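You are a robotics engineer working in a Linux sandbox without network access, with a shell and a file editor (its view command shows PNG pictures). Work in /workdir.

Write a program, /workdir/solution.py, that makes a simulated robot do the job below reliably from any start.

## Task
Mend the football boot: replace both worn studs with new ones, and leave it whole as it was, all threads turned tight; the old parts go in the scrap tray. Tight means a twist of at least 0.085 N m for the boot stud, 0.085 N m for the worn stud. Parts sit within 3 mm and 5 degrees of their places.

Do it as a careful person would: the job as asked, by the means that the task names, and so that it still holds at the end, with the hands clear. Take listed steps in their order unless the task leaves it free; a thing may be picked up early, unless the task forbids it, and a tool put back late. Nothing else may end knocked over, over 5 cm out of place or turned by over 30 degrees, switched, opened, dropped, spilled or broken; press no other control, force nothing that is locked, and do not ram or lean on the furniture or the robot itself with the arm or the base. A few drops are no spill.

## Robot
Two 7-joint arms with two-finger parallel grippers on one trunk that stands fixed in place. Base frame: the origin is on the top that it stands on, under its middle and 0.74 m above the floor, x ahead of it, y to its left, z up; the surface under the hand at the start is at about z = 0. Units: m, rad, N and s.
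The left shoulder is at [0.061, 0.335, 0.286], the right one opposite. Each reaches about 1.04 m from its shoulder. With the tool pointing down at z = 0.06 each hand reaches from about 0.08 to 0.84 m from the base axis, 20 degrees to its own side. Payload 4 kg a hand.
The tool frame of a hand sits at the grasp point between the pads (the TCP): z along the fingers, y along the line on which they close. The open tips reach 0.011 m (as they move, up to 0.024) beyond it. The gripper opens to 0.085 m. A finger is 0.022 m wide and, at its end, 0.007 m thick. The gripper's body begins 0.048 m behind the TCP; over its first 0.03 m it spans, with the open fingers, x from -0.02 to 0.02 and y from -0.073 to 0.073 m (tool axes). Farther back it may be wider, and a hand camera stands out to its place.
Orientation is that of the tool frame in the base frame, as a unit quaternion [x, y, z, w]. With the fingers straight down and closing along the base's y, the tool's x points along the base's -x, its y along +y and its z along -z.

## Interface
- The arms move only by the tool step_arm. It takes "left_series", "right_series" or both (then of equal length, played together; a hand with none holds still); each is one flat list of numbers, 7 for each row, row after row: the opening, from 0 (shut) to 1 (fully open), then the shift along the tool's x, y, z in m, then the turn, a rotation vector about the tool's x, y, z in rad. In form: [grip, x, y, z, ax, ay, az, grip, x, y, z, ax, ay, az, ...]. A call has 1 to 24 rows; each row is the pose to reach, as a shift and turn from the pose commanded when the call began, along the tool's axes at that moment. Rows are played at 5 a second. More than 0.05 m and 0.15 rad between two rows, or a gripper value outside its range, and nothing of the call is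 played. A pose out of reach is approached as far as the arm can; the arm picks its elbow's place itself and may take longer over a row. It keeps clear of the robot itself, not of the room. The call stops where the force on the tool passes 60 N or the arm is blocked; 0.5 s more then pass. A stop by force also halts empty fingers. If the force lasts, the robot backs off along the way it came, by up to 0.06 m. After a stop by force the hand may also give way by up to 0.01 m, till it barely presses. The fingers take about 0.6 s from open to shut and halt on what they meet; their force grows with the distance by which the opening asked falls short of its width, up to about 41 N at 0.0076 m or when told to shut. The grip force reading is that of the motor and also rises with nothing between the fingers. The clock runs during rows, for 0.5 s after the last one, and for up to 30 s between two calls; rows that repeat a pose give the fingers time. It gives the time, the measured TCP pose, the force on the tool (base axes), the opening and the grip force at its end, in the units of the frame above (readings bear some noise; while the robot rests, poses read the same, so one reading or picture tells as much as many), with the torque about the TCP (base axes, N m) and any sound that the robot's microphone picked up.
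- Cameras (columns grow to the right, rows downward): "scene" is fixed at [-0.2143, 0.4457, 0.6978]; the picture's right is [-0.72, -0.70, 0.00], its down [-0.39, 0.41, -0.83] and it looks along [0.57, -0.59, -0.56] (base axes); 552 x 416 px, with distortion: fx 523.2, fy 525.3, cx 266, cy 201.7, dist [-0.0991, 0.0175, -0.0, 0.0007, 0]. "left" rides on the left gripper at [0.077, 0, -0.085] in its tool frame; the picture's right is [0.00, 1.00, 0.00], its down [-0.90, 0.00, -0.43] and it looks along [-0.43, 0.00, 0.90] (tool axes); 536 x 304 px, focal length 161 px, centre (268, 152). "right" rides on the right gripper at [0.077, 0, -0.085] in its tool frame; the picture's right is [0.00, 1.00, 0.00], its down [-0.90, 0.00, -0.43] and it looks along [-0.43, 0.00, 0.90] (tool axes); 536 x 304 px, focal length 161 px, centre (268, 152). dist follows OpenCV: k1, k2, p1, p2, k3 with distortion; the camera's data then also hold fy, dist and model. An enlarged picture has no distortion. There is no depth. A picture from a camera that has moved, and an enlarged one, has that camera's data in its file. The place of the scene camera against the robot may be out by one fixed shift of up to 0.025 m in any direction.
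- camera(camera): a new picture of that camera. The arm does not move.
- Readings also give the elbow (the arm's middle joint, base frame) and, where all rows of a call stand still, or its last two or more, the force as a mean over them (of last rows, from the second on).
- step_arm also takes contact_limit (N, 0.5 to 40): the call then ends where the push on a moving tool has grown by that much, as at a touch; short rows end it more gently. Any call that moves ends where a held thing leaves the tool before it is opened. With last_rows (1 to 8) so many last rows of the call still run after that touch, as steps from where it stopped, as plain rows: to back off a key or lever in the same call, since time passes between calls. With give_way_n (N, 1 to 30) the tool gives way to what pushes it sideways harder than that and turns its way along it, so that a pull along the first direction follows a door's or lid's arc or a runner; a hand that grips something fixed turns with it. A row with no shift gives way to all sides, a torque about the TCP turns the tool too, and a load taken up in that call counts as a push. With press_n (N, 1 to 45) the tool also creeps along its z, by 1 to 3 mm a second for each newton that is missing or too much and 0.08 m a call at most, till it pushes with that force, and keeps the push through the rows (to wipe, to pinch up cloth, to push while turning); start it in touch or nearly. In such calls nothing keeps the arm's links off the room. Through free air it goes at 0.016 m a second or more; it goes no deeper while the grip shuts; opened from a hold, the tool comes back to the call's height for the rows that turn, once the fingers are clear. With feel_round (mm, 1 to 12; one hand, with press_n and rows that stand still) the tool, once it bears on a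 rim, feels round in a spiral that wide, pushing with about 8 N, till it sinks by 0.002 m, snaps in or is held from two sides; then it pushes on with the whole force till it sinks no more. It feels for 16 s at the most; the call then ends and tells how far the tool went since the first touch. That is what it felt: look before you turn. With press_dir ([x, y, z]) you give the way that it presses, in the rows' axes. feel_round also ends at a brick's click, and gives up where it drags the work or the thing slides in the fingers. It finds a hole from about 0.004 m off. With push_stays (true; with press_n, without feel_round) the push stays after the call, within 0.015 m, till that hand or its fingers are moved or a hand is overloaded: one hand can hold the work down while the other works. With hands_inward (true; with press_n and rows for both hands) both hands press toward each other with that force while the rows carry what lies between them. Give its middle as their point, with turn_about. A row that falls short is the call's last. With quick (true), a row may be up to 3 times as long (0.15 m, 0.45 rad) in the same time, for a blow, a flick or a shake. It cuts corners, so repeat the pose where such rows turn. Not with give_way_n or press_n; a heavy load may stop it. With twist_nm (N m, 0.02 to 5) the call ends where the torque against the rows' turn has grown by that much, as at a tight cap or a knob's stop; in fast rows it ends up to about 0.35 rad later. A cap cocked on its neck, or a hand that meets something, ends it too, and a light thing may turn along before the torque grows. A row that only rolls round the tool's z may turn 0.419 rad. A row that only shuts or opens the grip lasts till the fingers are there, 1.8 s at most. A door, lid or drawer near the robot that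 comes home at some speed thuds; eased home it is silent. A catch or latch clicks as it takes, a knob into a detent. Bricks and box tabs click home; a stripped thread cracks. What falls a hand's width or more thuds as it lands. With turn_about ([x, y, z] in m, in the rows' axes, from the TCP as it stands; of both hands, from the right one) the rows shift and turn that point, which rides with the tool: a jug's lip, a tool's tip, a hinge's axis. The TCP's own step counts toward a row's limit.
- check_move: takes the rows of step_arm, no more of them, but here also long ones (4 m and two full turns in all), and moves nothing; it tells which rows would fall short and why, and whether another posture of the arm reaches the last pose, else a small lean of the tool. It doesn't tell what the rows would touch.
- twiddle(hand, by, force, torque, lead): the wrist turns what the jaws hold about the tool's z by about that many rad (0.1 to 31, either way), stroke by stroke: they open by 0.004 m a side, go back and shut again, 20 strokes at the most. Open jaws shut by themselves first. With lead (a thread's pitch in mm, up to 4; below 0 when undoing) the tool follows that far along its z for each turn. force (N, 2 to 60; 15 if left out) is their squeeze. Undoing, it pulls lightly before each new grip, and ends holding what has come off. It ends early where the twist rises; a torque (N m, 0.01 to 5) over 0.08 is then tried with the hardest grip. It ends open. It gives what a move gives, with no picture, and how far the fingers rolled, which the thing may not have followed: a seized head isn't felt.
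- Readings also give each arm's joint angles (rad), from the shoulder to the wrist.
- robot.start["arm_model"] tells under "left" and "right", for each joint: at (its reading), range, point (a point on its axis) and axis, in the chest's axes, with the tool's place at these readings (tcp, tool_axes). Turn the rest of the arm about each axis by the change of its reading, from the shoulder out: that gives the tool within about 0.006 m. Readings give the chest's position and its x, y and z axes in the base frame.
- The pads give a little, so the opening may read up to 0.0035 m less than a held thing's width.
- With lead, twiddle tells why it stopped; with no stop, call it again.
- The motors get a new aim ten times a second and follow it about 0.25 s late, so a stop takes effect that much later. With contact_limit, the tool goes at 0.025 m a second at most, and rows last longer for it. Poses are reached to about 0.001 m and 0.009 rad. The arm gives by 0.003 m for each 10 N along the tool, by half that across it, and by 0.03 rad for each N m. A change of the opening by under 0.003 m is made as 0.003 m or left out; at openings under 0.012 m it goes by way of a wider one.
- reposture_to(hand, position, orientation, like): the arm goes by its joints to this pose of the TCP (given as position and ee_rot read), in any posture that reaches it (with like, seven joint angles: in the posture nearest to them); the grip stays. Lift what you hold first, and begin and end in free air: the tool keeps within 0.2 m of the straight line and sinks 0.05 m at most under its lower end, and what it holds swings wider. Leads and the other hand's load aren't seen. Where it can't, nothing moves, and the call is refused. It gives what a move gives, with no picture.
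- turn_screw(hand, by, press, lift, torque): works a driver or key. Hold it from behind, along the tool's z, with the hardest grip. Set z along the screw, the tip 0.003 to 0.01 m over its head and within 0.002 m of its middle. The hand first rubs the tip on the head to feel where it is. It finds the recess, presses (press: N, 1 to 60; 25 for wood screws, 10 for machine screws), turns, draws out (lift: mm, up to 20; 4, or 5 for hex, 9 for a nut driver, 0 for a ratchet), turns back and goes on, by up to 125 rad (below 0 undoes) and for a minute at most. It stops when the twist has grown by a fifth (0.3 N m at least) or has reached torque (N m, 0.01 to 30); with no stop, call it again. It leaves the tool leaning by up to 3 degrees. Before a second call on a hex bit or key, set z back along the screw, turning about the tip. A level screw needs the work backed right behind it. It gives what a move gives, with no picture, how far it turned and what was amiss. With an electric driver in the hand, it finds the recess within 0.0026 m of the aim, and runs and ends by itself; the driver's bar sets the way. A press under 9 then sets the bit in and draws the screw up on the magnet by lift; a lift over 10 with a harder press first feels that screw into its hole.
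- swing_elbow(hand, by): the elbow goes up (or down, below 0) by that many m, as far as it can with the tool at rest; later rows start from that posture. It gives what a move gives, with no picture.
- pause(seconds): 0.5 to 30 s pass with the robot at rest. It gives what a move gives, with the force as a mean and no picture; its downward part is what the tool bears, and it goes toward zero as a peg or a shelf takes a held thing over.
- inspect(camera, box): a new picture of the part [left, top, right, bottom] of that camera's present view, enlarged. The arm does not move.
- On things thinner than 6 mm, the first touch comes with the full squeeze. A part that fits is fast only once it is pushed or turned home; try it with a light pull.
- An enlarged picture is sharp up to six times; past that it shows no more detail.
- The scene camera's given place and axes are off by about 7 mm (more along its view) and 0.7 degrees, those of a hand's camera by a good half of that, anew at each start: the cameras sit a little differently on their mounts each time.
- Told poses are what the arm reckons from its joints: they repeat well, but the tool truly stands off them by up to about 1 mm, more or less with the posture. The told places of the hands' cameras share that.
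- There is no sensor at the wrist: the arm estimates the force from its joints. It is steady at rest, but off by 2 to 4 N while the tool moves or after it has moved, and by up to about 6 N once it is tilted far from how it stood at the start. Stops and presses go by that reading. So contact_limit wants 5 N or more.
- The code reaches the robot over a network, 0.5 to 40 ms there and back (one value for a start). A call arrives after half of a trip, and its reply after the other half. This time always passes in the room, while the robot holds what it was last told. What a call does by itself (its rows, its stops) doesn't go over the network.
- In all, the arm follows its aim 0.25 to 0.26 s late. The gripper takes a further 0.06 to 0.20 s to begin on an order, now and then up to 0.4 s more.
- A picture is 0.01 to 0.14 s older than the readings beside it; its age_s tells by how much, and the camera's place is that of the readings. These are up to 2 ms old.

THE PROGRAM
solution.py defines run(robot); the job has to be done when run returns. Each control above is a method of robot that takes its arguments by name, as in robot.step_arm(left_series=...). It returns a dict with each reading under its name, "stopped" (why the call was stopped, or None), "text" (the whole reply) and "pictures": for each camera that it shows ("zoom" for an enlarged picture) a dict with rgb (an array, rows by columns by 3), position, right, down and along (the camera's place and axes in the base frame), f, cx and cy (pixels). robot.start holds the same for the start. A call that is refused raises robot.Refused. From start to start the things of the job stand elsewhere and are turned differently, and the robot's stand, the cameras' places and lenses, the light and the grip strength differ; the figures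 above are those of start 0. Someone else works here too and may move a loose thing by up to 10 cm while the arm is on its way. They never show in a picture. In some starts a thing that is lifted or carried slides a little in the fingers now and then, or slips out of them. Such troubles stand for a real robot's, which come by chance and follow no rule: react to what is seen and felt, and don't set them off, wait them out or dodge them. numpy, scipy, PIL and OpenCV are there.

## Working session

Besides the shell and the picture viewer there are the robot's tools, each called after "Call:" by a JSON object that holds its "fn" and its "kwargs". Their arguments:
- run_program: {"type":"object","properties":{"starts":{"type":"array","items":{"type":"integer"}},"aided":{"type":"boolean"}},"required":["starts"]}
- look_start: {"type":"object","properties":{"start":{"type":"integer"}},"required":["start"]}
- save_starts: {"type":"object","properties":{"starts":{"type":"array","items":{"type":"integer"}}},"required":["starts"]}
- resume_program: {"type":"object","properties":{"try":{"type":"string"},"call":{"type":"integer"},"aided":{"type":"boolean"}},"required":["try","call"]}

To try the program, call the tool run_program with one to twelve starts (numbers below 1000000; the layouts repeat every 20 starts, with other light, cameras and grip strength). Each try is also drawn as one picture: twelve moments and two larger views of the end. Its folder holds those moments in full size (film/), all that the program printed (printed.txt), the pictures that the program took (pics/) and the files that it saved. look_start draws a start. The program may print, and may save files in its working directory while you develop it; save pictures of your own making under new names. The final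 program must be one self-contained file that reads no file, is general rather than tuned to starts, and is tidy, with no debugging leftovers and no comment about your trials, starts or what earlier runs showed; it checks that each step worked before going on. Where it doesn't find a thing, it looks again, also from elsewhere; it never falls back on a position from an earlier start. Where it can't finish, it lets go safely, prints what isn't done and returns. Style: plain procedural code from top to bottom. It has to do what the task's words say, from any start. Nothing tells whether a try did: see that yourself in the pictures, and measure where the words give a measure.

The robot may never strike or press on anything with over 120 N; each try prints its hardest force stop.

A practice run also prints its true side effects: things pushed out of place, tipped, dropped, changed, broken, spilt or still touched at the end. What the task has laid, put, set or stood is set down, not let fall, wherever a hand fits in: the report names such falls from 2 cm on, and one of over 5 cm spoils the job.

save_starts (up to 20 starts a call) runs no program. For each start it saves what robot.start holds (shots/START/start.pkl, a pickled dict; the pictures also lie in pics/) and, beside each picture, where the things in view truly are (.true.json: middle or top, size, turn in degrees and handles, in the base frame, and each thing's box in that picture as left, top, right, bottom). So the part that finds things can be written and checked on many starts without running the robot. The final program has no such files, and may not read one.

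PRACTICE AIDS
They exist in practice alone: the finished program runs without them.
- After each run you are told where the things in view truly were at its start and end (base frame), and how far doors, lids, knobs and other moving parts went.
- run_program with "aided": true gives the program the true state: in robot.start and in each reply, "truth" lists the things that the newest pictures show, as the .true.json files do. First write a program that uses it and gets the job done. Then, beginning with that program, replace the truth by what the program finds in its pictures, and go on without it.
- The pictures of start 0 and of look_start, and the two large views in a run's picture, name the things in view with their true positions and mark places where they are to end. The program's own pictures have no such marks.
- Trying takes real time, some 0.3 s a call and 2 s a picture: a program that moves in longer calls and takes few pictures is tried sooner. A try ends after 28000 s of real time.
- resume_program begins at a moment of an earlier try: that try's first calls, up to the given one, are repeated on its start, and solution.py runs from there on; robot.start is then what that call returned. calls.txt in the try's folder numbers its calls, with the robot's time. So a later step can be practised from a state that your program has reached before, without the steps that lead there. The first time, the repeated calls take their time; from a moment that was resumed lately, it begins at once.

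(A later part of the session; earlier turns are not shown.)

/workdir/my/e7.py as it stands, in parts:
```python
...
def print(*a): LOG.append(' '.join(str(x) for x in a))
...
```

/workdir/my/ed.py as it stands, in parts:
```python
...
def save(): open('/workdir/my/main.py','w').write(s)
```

Call:
{"fn": "run_program", "kwargs": {"starts": [20411,31527,42635,53756,64873,75997,86106,97221,108349,219463,320580,431699], "aided": false}}

```text
start 20411: the program ran to its end; ended at 1204 s after 351 calls; force stops 0; side effects: none; picture: runs/040_start20411/film.png
truly, at the start (base frame, m): boot stud middle [0.245, -0.109, 0.008], turned 132.0 degrees; boot stud middle [0.322, 0.104, 0.13], turned 180.0 degrees; boot stud middle [0.274, -0.028, 0.13], turned 180.0 degrees; boot stud middle [0.238, 0.058, 0.008], turned -1.0 degrees; boot stud middle [0.273, -0.081, 0.13], turned 180.0 degrees; boot stud middle [0.331, -0.081, 0.13], turned 180.0 degrees; worn stud middle [0.283, 0.104, 0.127], turned 180.0 degrees; worn stud middle [0.335, -0.028, 0.127], turned 180.0 degrees; scrap tin top [0.275, 0.245, 0.004], turned -90.0 degrees; stud chart middle [0.588, 0.058, 0.133], turned -93.0 degrees; stud holder middle [0.32, -0.093, 0.011], turned -95.0 degrees; scrap tray middle [0.275, 0.245, 0.014], turned -90.0 degrees
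truly, at the end (base frame, m): boot stud middle [0.283, 0.104, 0.13], turned 151.0 degrees; boot stud middle [0.322, 0.104, 0.13], turned 180.0 degrees; boot stud middle [0.274, -0.028, 0.13], turned 180.0 degrees; boot stud middle [0.335, -0.028, 0.13], turned 68.0 degrees; boot stud middle [0.273, -0.081, 0.13], turned 180.0 degrees; boot stud middle [0.331, -0.081, 0.13], turned 180.0 degrees; worn stud middle [0.261, 0.217, 0.013], turned 1.0 degrees; worn stud middle [0.261, 0.269, 0.013], turned -180.0 degrees; scrap tin top [0.275, 0.245, 0.004], turned -90.0 degrees; stud holder middle [0.322, -0.093, 0.011], turned -95.0 degrees; stud chart middle [0.588, 0.058, 0.133], turned -93.0 degrees; scrap tray middle [0.275, 0.245, 0.014], turned -90.0 degrees

start 31527: the program ran to its end; ended at 1496 s after 457 calls; force stops 0; side effects: none; picture: runs/040_start31527/film.png
truly, at the start (base frame, m): boot stud middle [0.308, -0.208, 0.008], turned -50.0 degrees; boot stud middle [0.221, 0.004, 0.13], turned 180.0 degrees; boot stud middle [0.174, -0.128, 0.13], turned 180.0 degrees; boot stud middle [0.098, -0.078, 0.008], turned -13.0 degrees; boot stud middle [0.173, -0.181, 0.13], turned 180.0 degrees; boot stud middle [0.231, -0.181, 0.13], turned 180.0 degrees; worn stud middle [0.183, 0.004, 0.127], turned 180.0 degrees; worn stud middle [0.235, -0.128, 0.127], turned 180.0 degrees; scrap tin top [0.175, 0.145, 0.004], turned -90.0 degrees; stud chart middle [0.548, -0.082, 0.133], turned -87.0 degrees; stud holder middle [0.185, -0.315, 0.011], turned -90.0 degrees
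truly, at the end (base frame, m): boot stud middle [0.183, 0.004, 0.13], turned 61.0 degrees; boot stud middle [0.221, 0.004, 0.13], turned 180.0 degrees; boot stud middle [0.174, -0.128, 0.13], turned 180.0 degrees; boot stud middle [0.235, -0.128, 0.13], turned -120.0 degrees; boot stud middle [0.173, -0.181, 0.13], turned 180.0 degrees; boot stud middle [0.231, -0.181, 0.13], turned 180.0 degrees; worn stud middle [0.169, 0.118, 0.013], turned 1.0 degrees; worn stud middle [0.167, 0.167, 0.013], turned -30.0 degrees; scrap tin top [0.175, 0.145, 0.004], turned -90.0 degrees; stud holder middle [0.185, -0.315, 0.011], turned -90.0 degrees; stud chart middle [0.548, -0.082, 0.133], turned -87.0 degrees; scrap tray middle [0.175, 0.145, 0.014], turned -90.0 degrees

start 42635: the program ran to its end; ended at 1155 s after 286 calls; force stops 0; side effects: none; picture: runs/040_start42635/film.png
truly, at the start (base frame, m): boot stud middle [0.28, -0.103, 0.008], turned -54.0 degrees; boot stud middle [0.272, 0.154, 0.13], turned 180.0 degrees; boot stud middle [0.224, 0.022, 0.13], turned 180.0 degrees; boot stud middle [0.326, -0.196, 0.008], turned 148.0 degrees; boot stud middle [0.223, -0.031, 0.13], turned 180.0 degrees; boot stud middle [0.281, -0.031, 0.13], turned 180.0 degrees; worn stud middle [0.233, 0.154, 0.127], turned 180.0 degrees; worn stud middle [0.285, 0.022, 0.127], turned 180.0 degrees; scrap tin top [0.119, 0.078, 0.004], turned 89.0 degrees; stud chart middle [0.539, 0.002, 0.133], turned -86.0 degrees; stud holder middle [0.235, -0.165, 0.011], turned -90.0 degrees
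truly, at the end (base frame, m): boot stud middle [0.285, 0.022, 0.13], turned 137.0 degrees; boot stud middle [0.272, 0.154, 0.13], turned 180.0 degrees; boot stud middle [0.224, 0.022, 0.13], turned 180.0 degrees; boot stud middle [0.233, 0.154, 0.13], turned 146.0 degrees; boot stud middle [0.223, -0.031, 0.13], turned 180.0 degrees; boot stud middle [0.281, -0.031, 0.13], turned 180.0 degrees; worn stud middle [0.133, 0.098, 0.013], turned 1.0 degrees; worn stud middle [0.132, 0.05, 0.013], turned 1.0 degrees; scrap tin top [0.119, 0.078, 0.004], turned 89.0 degrees; scrap tray middle [0.119, 0.078, 0.014], turned 89.0 degrees; stud chart middle [0.539, 0.002, 0.133], turned -86.0 degrees; stud holder middle [0.235, -0.165, 0.011], turned -90.0 degrees

start 53756: the program ran to its end; ended at 1142 s after 301 calls; force stops 0; side effects: none; picture: runs/040_start53756/film.png
truly, at the start (base frame, m): boot stud middle [0.193, -0.227, 0.008], turned 95.0 degrees; boot stud middle [0.322, 0.054, 0.13], turned 180.0 degrees; boot stud middle [0.274, -0.078, 0.13], turned 180.0 degrees; boot stud middle [0.227, -0.138, 0.008], turned 95.0 degrees; boot stud middle [0.273, -0.131, 0.13], turned 180.0 degrees; boot stud middle [0.331, -0.131, 0.13], turned 180.0 degrees; worn stud middle [0.283, 0.054, 0.127], turned 180.0 degrees; worn stud middle [0.335, -0.078, 0.127], turned 180.0 degrees; scrap tin top [0.365, 0.142, 0.004], turned 175.0 degrees; scrap tray middle [0.365, 0.142, 0.014], turned 175.0 degrees; stud holder middle [0.222, -0.294, 0.011], turned -120.0 degrees; stud chart middle [0.603, -0.166, 0.133], turned -77.0 degrees
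truly, at the end (base frame, m): boot stud middle [0.283, 0.054, 0.13], turned 115.0 degrees; boot stud middle [0.322, 0.054, 0.13], turned 180.0 degrees; boot stud middle [0.274, -0.078, 0.13], turned 180.0 degrees; boot stud middle [0.335, -0.078, 0.13], turned 92.0 degrees; boot stud middle [0.273, -0.131, 0.13], turned 180.0 degrees; boot stud middle [0.331, -0.131, 0.13], turned 180.0 degrees; worn stud middle [0.345, 0.157, 0.013], turned 1.0 degrees; worn stud middle [0.388, 0.128, 0.013], turned -89.0 degrees; scrap tin top [0.365, 0.142, 0.004], turned 175.0 degrees; scrap tray middle [0.365, 0.142, 0.014], turned 175.0 degrees; stud chart middle [0.603, -0.166, 0.133], turned -77.0 degrees

start 64873: the program ran to its end; ended at 1334 s after 406 calls; force stops 0; side effects: none; picture: runs/040_start64873/film.png
truly, at the start (base frame, m): boot stud middle [0.387, -0.178, 0.008], turned -13.0 degrees; boot stud middle [0.322, 0.104, 0.13], turned 180.0 degrees; boot stud middle [0.274, -0.028, 0.13], turned 180.0 degrees; boot stud middle [0.25, -0.122, 0.008], turned 81.0 degrees; boot stud middle [0.273, -0.081, 0.13], turned 180.0 degrees; boot stud middle [0.331, -0.081, 0.13], turned 180.0 degrees; worn stud middle [0.283, 0.104, 0.127], turned 180.0 degrees; worn stud middle [0.335, -0.028, 0.127], turned 180.0 degrees; scrap tin top [0.318, 0.198, 0.004], turned 1.0 degrees; stud chart middle [0.581, -0.102, 0.133], turned -100.0 degrees; stud holder middle [0.285, -0.215, 0.011], turned -90.0 degrees; scrap tray middle [0.318, 0.198, 0.014], turned 1.0 degrees
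truly, at the end (base frame, m): boot stud middle [0.283, 0.104, 0.13], turned 121.0 degrees; boot stud middle [0.322, 0.104, 0.13], turned 180.0 degrees; boot stud middle [0.274, -0.028, 0.13], turned 180.0 degrees; boot stud middle [0.335, -0.028, 0.13], turned -161.0 degrees; boot stud middle [0.273, -0.081, 0.13], turned 180.0 degrees; boot stud middle [0.331, -0.081, 0.13], turned 180.0 degrees; worn stud middle [0.343, 0.208, 0.013], turned 0.0 degrees; worn stud middle [0.295, 0.208, 0.013], turned -118.0 degrees; scrap tin top [0.318, 0.198, 0.004], turned 1.0 degrees; scrap tray middle [0.318, 0.198, 0.014], turned 1.0 degrees; stud chart middle [0.581, -0.102, 0.133], turned -100.0 degrees; stud holder middle [0.285, -0.215, 0.011], turned -90.0 degrees

start 75997: the program ran to its end; ended at 1079 s after 285 calls; force stops 0; side effects: none; picture: runs/040_start75997/film.png
truly, at the start (base frame, m): boot stud middle [0.127, -0.278, 0.008], turned -63.0 degrees; boot stud middle [0.272, 0.054, 0.13], turned 180.0 degrees; boot stud middle [0.224, -0.078, 0.13], turned 180.0 degrees; boot stud middle [0.336, -0.311, 0.008], turned 102.0 degrees; boot stud middle [0.223, -0.131, 0.13], turned 180.0 degrees; boot stud middle [0.281, -0.131, 0.13], turned 180.0 degrees; worn stud middle [0.233, 0.054, 0.127], turned 180.0 degrees; worn stud middle [0.285, -0.078, 0.127], turned 180.0 degrees; scrap tin top [0.149, 0.114, 0.004], turned -123.0 degrees; stud chart middle [0.481, 0.015, 0.133], turned -91.0 degrees; stud holder middle [0.235, -0.265, 0.011], turned -90.0 degrees; scrap tray middle [0.149, 0.114, 0.014], turned -123.0 degrees
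truly, at the end (base frame, m): boot stud middle [0.285, -0.078, 0.13], turned 120.0 degrees; boot stud middle [0.272, 0.054, 0.13], turned 180.0 degrees; boot stud middle [0.224, -0.078, 0.13], turned 180.0 degrees; boot stud middle [0.233, 0.054, 0.13], turned 125.0 degrees; boot stud middle [0.223, -0.131, 0.13], turned 180.0 degrees; boot stud middle [0.281, -0.131, 0.13], turned 180.0 degrees; worn stud middle [0.146, 0.141, 0.013], turned 1.0 degrees; worn stud middle [0.122, 0.102, 0.013], turned 30.0 degrees; scrap tin top [0.149, 0.114, 0.004], turned -123.0 degrees; stud chart middle [0.481, 0.015, 0.133], turned -91.0 degrees; stud holder middle [0.235, -0.265, 0.011], turned -90.0 degrees; scrap tray middle [0.149, 0.114, 0.014], turned -123.0 degrees

start 86106: the program ran to its end; ended at 1252 s after 379 calls; force stops 0; side effects: none; picture: runs/040_start86106/film.png
truly, at the start (base frame, m): boot stud middle [0.334, -0.058, 0.008], turned -67.0 degrees; boot stud middle [0.322, 0.204, 0.13], turned 180.0 degrees; boot stud middle [0.274, 0.072, 0.13], turned 180.0 degrees; boot stud middle [0.197, 0.053, 0.008], turned 45.0 degrees; boot stud middle [0.273, 0.019, 0.13], turned 180.0 degrees; boot stud middle [0.331, 0.019, 0.13], turned 180.0 degrees; worn stud middle [0.283, 0.204, 0.127], turned 180.0 degrees; worn stud middle [0.335, 0.072, 0.127], turned 180.0 degrees; scrap tin top [0.406, 0.252, 0.004], turned -80.0 degrees; stud chart middle [0.614, -0.013, 0.133], turned -89.0 degrees; scrap tray middle [0.406, 0.252, 0.014], turned -80.0 degrees; stud holder middle [0.294, -0.032, 0.011], turned -54.0 degrees; bundle of soles middle [0.691, 0.55, 0.012], turned -6.0 degrees
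truly, at the end (base frame, m): boot stud middle [0.335, 0.072, 0.13], turned -63.0 degrees; boot stud middle [0.322, 0.204, 0.13], turned 180.0 degrees; boot stud middle [0.274, 0.072, 0.13], turned 180.0 degrees; boot stud middle [0.283, 0.204, 0.13], turned 81.0 degrees; boot stud middle [0.273, 0.019, 0.13], turned 180.0 degrees; boot stud middle [0.331, 0.019, 0.13], turned 180.0 degrees; worn stud middle [0.423, 0.228, 0.013], turned 150.0 degrees; worn stud middle [0.392, 0.272, 0.013], turned -147.0 degrees; scrap tin top [0.406, 0.252, 0.004], turned -80.0 degrees; stud holder middle [0.294, -0.032, 0.011], turned -54.0 degrees; scrap tray middle [0.406, 0.252, 0.014], turned -80.0 degrees; stud chart middle [0.614, -0.013, 0.133], turned -89.0 degrees

start 97221: the program ran to its end; ended at 1213 s after 369 calls; force stops 0; side effects: none; picture: runs/040_start97221/film.png
truly, at the start (base frame, m): boot stud middle [0.317, -0.114, 0.008], turned 171.0 degrees; boot stud middle [0.321, 0.154, 0.13], turned 180.0 degrees; boot stud middle [0.274, 0.022, 0.13], turned 180.0 degrees; boot stud middle [0.225, -0.026, 0.008], turned -78.0 degrees; boot stud middle [0.273, -0.031, 0.13], turned 180.0 degrees; boot stud middle [0.331, -0.031, 0.13], turned 180.0 degrees; worn stud middle [0.283, 0.154, 0.127], turned 180.0 degrees; worn stud middle [0.335, 0.022, 0.127], turned 180.0 degrees; scrap tin top [0.275, 0.295, 0.004], turned -90.0 degrees; stud holder middle [0.285, -0.165, 0.011], turned -90.0 degrees; stud chart middle [0.605, -0.062, 0.133], turned -94.0 degrees; scrap tray middle [0.275, 0.295, 0.014], turned -90.0 degrees
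truly, at the end (base frame, m): boot stud middle [0.335, 0.022, 0.13], turned -88.0 degrees; boot stud middle [0.321, 0.154, 0.13], turned 180.0 degrees; boot stud middle [0.274, 0.022, 0.13], turned 180.0 degrees; boot stud middle [0.283, 0.154, 0.13], turned 130.0 degrees; boot stud middle [0.273, -0.031, 0.13], turned 180.0 degrees; boot stud middle [0.331, -0.031, 0.13], turned 180.0 degrees; worn stud middle [0.265, 0.269, 0.013], turned 30.0 degrees; worn stud middle [0.261, 0.316, 0.013], turned 102.0 degrees; scrap tin top [0.275, 0.295, 0.004], turned -90.0 degrees; stud holder middle [0.285, -0.165, 0.011], turned -90.0 degrees; stud chart middle [0.605, -0.062, 0.133], turned -94.0 degrees; scrap tray middle [0.275, 0.295, 0.014], turned -90.0 degrees

start 108349: the program ran to its end; ended at 1182 s after 345 calls; force stops 0; side effects: none; picture: runs/040_start108349/film.png
truly, at the start (base frame, m): boot stud middle [0.385, -0.154, 0.008], turned 31.0 degrees; boot stud middle [0.321, 0.154, 0.13], turned 180.0 degrees; boot stud middle [0.274, 0.022, 0.13], turned 180.0 degrees; boot stud middle [0.232, 0.124, 0.008], turned 81.0 degrees; boot stud middle [0.273, -0.031, 0.13], turned 180.0 degrees; boot stud middle [0.331, -0.031, 0.13], turned 180.0 degrees; worn stud middle [0.283, 0.154, 0.127], turned 180.0 degrees; worn stud middle [0.335, 0.022, 0.127], turned 180.0 degrees; scrap tin top [0.275, 0.295, 0.004], turned -90.0 degrees; scrap tray middle [0.275, 0.295, 0.014], turned -90.0 degrees; stud chart middle [0.581, -0.048, 0.133], turned -100.0 degrees; stud holder middle [0.285, -0.165, 0.011], turned -90.0 degrees
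truly, at the end (base frame, m): boot stud middle [0.283, 0.154, 0.13], turned -86.0 degrees; boot stud middle [0.321, 0.154, 0.13], turned 180.0 degrees; boot stud middle [0.274, 0.022, 0.13], turned 180.0 degrees; boot stud middle [0.335, 0.022, 0.13], turned 37.0 degrees; boot stud middle [0.273, -0.031, 0.13], turned 180.0 degrees; boot stud middle [0.331, -0.031, 0.13], turned 180.0 degrees; worn stud middle [0.267, 0.269, 0.013], turned 0.0 degrees; worn stud middle [0.268, 0.317, 0.013], turned 60.0 degrees; scrap tin top [0.275, 0.295, 0.004], turned -90.0 degrees; stud chart middle [0.581, -0.048, 0.133], turned -100.0 degrees; stud holder middle [0.285, -0.165, 0.011], turned -90.0 degrees; scrap tray middle [0.275, 0.295, 0.014], turned -90.0 degrees

start 219463: the program ran to its end; ended at 1205 s after 326 calls; force stops 0; side effects: none; picture: runs/040_start219463/film.png
truly, at the start (base frame, m): boot stud middle [0.204, -0.005, 0.008], turned -126.0 degrees; boot stud middle [0.322, 0.054, 0.13], turned 180.0 degrees; boot stud middle [0.274, -0.078, 0.13], turned 180.0 degrees; boot stud middle [0.234, -0.208, 0.008], turned -15.0 degrees; boot stud middle [0.273, -0.131, 0.13], turned 180.0 degrees; boot stud middle [0.331, -0.131, 0.13], turned 180.0 degrees; worn stud middle [0.283, 0.054, 0.127], turned 180.0 degrees; worn stud middle [0.335, -0.078, 0.127], turned 180.0 degrees; scrap tin top [0.275, 0.195, 0.004], turned -90.0 degrees; stud chart middle [0.577, -0.132, 0.133], turned -95.0 degrees; stud holder middle [0.285, -0.265, 0.011], turned -90.0 degrees; scrap tray middle [0.275, 0.195, 0.014], turned -90.0 degrees
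truly, at the end (base frame, m): boot stud middle [0.335, -0.078, 0.13], turned -51.0 degrees; boot stud middle [0.322, 0.054, 0.13], turned 180.0 degrees; boot stud middle [0.274, -0.078, 0.13], turned 180.0 degrees; boot stud middle [0.283, 0.054, 0.13], turned 156.0 degrees; boot stud middle [0.273, -0.131, 0.13], turned 180.0 degrees; boot stud middle [0.331, -0.131, 0.13], turned 180.0 degrees; worn stud middle [0.266, 0.218, 0.013], turned 31.0 degrees; worn stud middle [0.266, 0.17, 0.013], turned 91.0 degrees; scrap tin top [0.275, 0.195, 0.004], turned -90.0 degrees; scrap tray middle [0.275, 0.195, 0.014], turned -90.0 degrees; stud chart middle [0.577, -0.132, 0.133], turned -95.0 degrees; stud holder middle [0.285, -0.265, 0.011], turned -90.0 degrees

start 320580: the program ran to its end; ended at 1193 s after 326 calls; force stops 0; side effects: none; picture: runs/040_start320580/film.png
truly, at the start (base frame, m): boot stud middle [0.409, -0.151, 0.008], turned 122.0 degrees; boot stud middle [0.321, 0.104, 0.13], turned 180.0 degrees; boot stud middle [0.274, -0.028, 0.13], turned 180.0 degrees; boot stud middle [0.33, -0.142, 0.008], turned -92.0 degrees; boot stud middle [0.273, -0.081, 0.13], turned 180.0 degrees; boot stud middle [0.331, -0.081, 0.13], turned 180.0 degrees; worn stud middle [0.283, 0.104, 0.127], turned 180.0 degrees; worn stud middle [0.335, -0.028, 0.127], turned 180.0 degrees; scrap tin top [0.303, 0.198, 0.004], turned -6.0 degrees; stud chart middle [0.554, -0.131, 0.133], turned -88.0 degrees; stud holder middle [0.285, -0.215, 0.011], turned -90.0 degrees; scrap tray middle [0.303, 0.198, 0.014], turned -6.0 degrees
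truly, at the end (base frame, m): boot stud middle [0.335, -0.028, 0.13], turned -151.0 degrees; boot stud middle [0.321, 0.104, 0.13], turned 180.0 degrees; boot stud middle [0.274, -0.028, 0.13], turned 180.0 degrees; boot stud middle [0.283, 0.104, 0.13], turned 129.0 degrees; boot stud middle [0.273, -0.081, 0.13], turned 180.0 degrees; boot stud middle [0.331, -0.081, 0.13], turned 180.0 degrees; worn stud middle [0.332, 0.209, 0.013], turned 30.0 degrees; worn stud middle [0.28, 0.189, 0.013], turned 30.0 degrees; scrap tin top [0.303, 0.198, 0.004], turned -6.0 degrees; scrap tray middle [0.303, 0.198, 0.014], turned -6.0 degrees; stud chart middle [0.554, -0.131, 0.133], turned -88.0 degrees; stud holder middle [0.285, -0.215, 0.011], turned -90.0 degrees

start 431699: the program ran to its end; ended at 1346 s after 396 calls; force stops 0; side effects: none; picture: runs/040_start431699/film.png
truly, at the start (base frame, m): boot stud middle [0.18, 0.029, 0.008], turned 69.0 degrees; boot stud middle [0.271, 0.054, 0.13], turned 180.0 degrees; boot stud middle [0.224, -0.078, 0.13], turned 180.0 degrees; boot stud middle [0.109, -0.247, 0.008], turned -85.0 degrees; boot stud middle [0.223, -0.131, 0.13], turned 180.0 degrees; boot stud middle [0.281, -0.131, 0.13], turned 180.0 degrees; worn stud middle [0.233, 0.054, 0.127], turned 180.0 degrees; worn stud middle [0.285, -0.078, 0.127], turned 180.0 degrees; scrap tin top [0.242, 0.149, 0.004], turned 176.0 degrees; scrap tray middle [0.242, 0.149, 0.014], turned 176.0 degrees; stud chart middle [0.574, -0.079, 0.133], turned -81.0 degrees; stud holder middle [0.235, -0.265, 0.011], turned -90.0 degrees; bundle of soles middle [0.641, 0.4, 0.012], turned -6.0 degrees
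truly, at the end (base frame, m): boot stud middle [0.233, 0.054, 0.13], turned 59.0 degrees; boot stud middle [0.271, 0.054, 0.13], turned 180.0 degrees; boot stud middle [0.224, -0.078, 0.13], turned 180.0 degrees; boot stud middle [0.285, -0.078, 0.13], turned 121.0 degrees; boot stud middle [0.223, -0.131, 0.13], turned 180.0 degrees; boot stud middle [0.281, -0.131, 0.13], turned 180.0 degrees; worn stud middle [0.264, 0.159, 0.013], turned -29.0 degrees; worn stud middle [0.219, 0.161, 0.013], turned -88.0 degrees; scrap tin top [0.242, 0.149, 0.004], turned 176.0 degrees; scrap tray middle [0.242, 0.149, 0.014], turned 176.0 degrees; stud chart middle [0.574, -0.079, 0.133], turned -81.0 degrees; stud holder middle [0.235, -0.265, 0.011], turned -90.0 degrees
```

```bash
cd /workdir; cmp solution.py my/main.py && echo same; for r in runs/040_*; do echo "$r printed:$(wc -c < $r/printed.txt) twiddles:$(grep -c twiddle $r/calls.txt) cameras:$(grep -c camera $r/calls.txt) groups:$(awk '/twiddle/{if($1-l>4&&n){printf "%d ",n;n=0};n++;l=$1} END{print n}' $r/calls.txt) other:$(awk '{print NF}' $r/calls.txt | sort -u | tr '\n' ' ')"; done; ls runs/040_start31527; python3 - <<'E'
import glob
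from PIL import Image
fs=sorted(glob.glob('/workdir/runs/040_*/film.png'))
W=Image.new('RGB',(640*3,370*4))
for i,f in enumerate(fs):
    im=Image.open(f); W.paste(im.crop((640,615,1280,985)),((i%3)*640,(i//3)*370))
W.save('/workdir/my/m.png'); print([f.split('/')[-2] for f in fs])
E
```

```text
same
runs/040_start108349 printed:0 twiddles:44 cameras:20 groups:11 11 11 11 other:4 
runs/040_start20411 printed:0 twiddles:43 cameras:20 groups:11 10 11 11 other:4 
runs/040_start219463 printed:0 twiddles:44 cameras:16 groups:11 11 11 11 other:4 
runs/040_start31527 printed:0 twiddles:44 cameras:20 groups:11 11 11 11 other:4 
runs/040_start320580 printed:0 twiddles:44 cameras:16 groups:11 11 11 11 other:4 
runs/040_start42635 printed:0 twiddles:44 cameras:16 groups:11 11 11 11 other:4 
runs/040_start431699 printed:0 twiddles:43 cameras:20 groups:10 11 11 11 other:4 
runs/040_start53756 printed:0 twiddles:43 cameras:16 groups:10 11 11 11 other:4 
runs/040_start64873 printed:0 twiddles:43 cameras:24 groups:10 11 11 11 other:4 
runs/040_start75997 printed:0 twiddles:44 cameras:16 groups:11 11 11 11 other:4 
runs/040_start86106 printed:0 twiddles:42 cameras:16 groups:10 10 11 11 other:4 
runs/040_start97221 printed:0 twiddles:43 cameras:25 groups:11 10 11 11 other:4 
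calls.txt
film
film.png
pics
printed.txt
solution.py
['040_start108349', '040_start20411', '040_start219463', '040_start31527', '040_start320580', '040_start42635', '040_start431699', '040_start53756', '040_start64873', '040_start75997', '040_start86106', '040_start97221']
```

View /workdir/my/m.png

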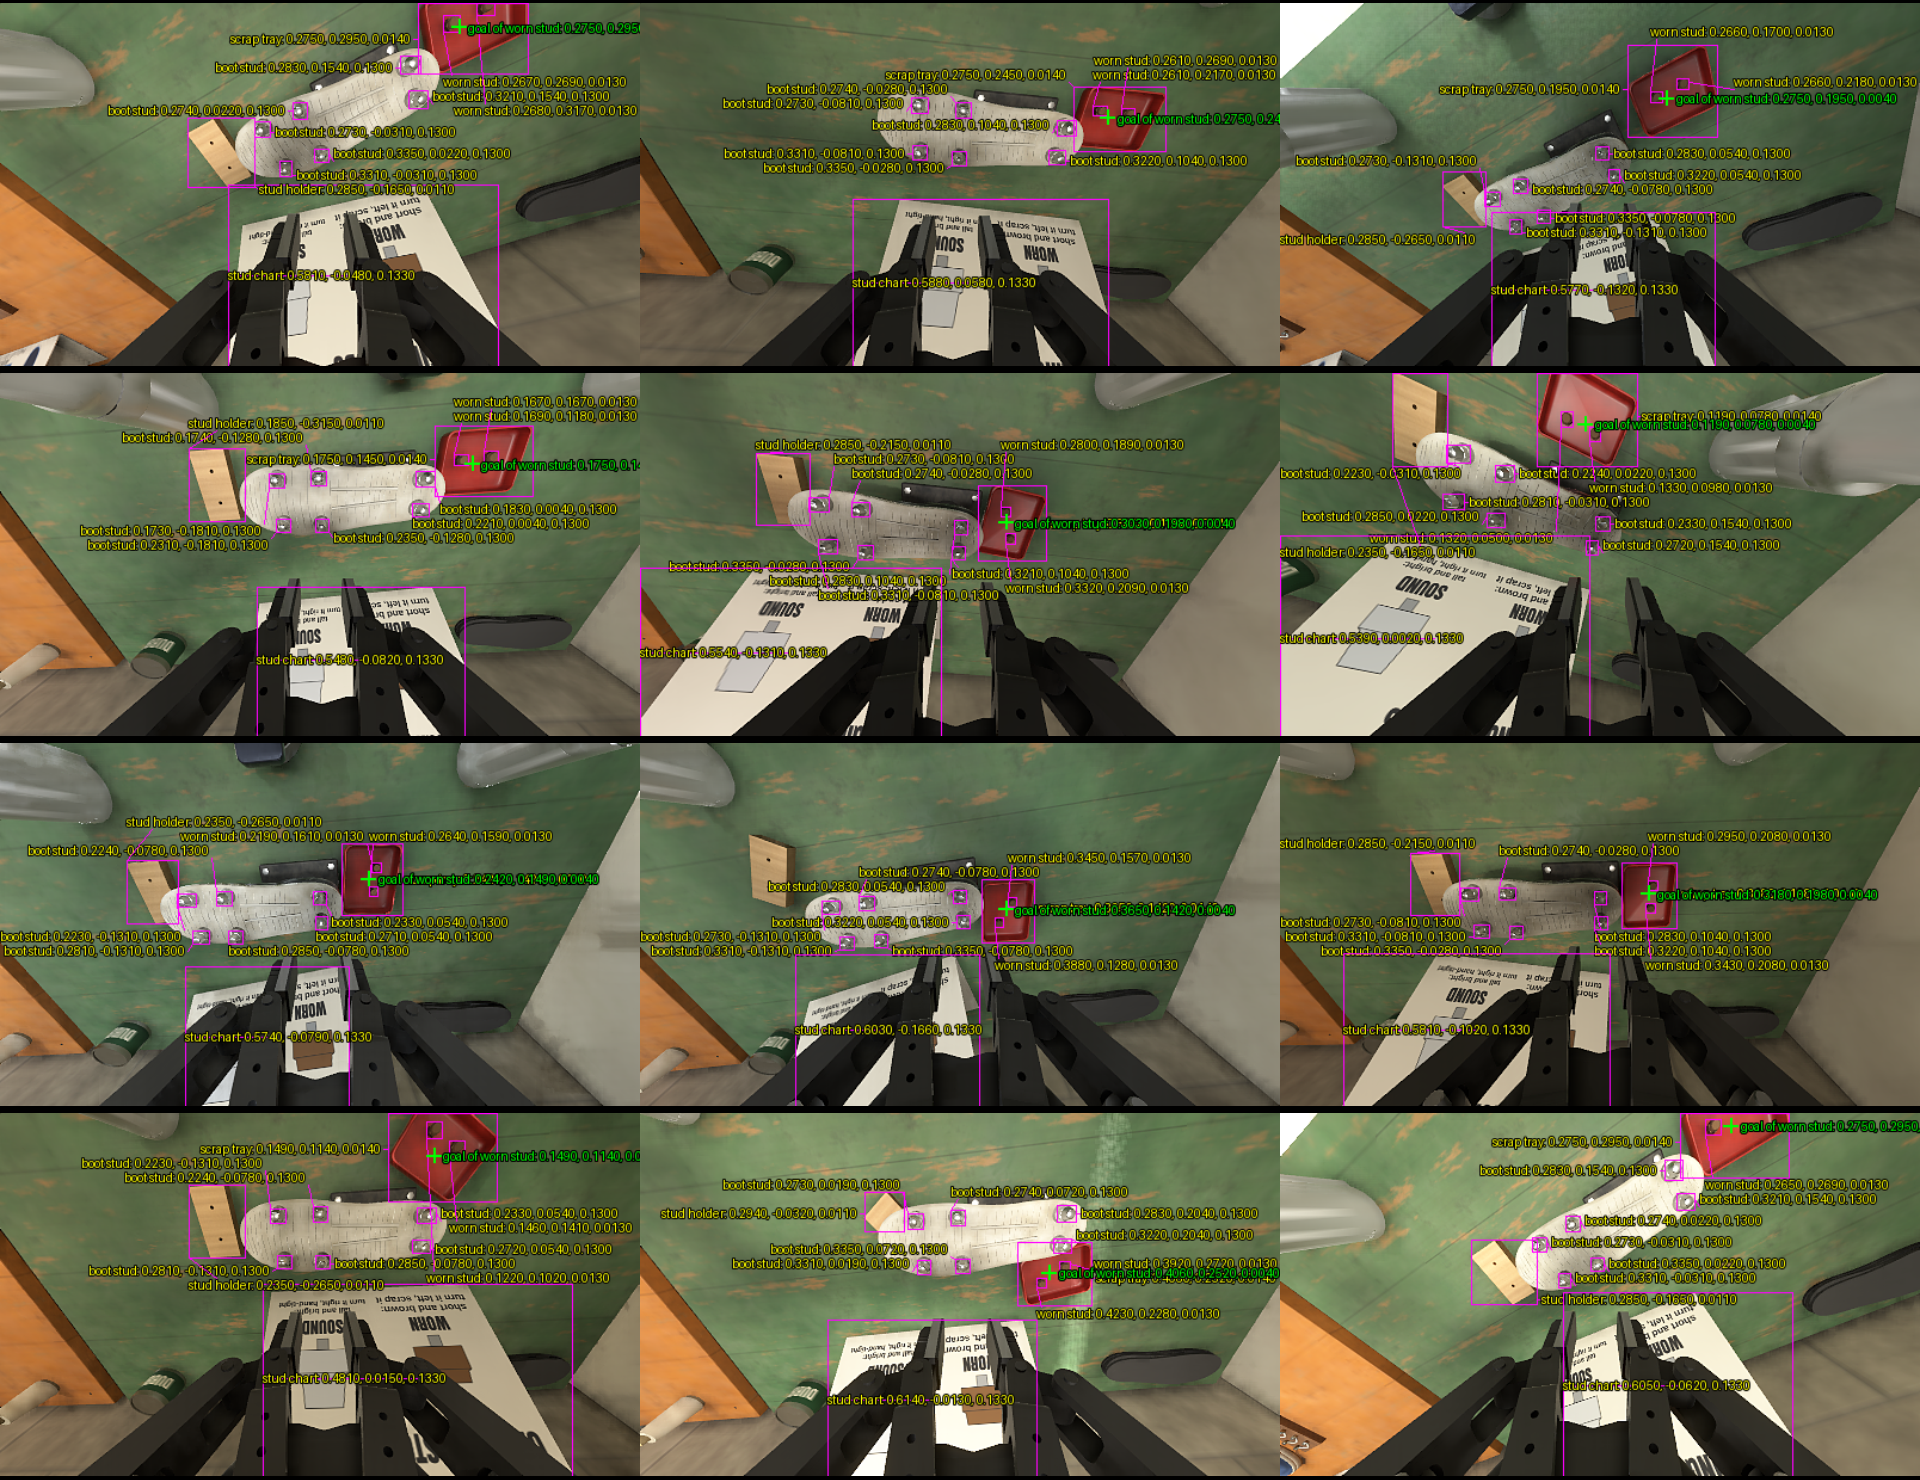

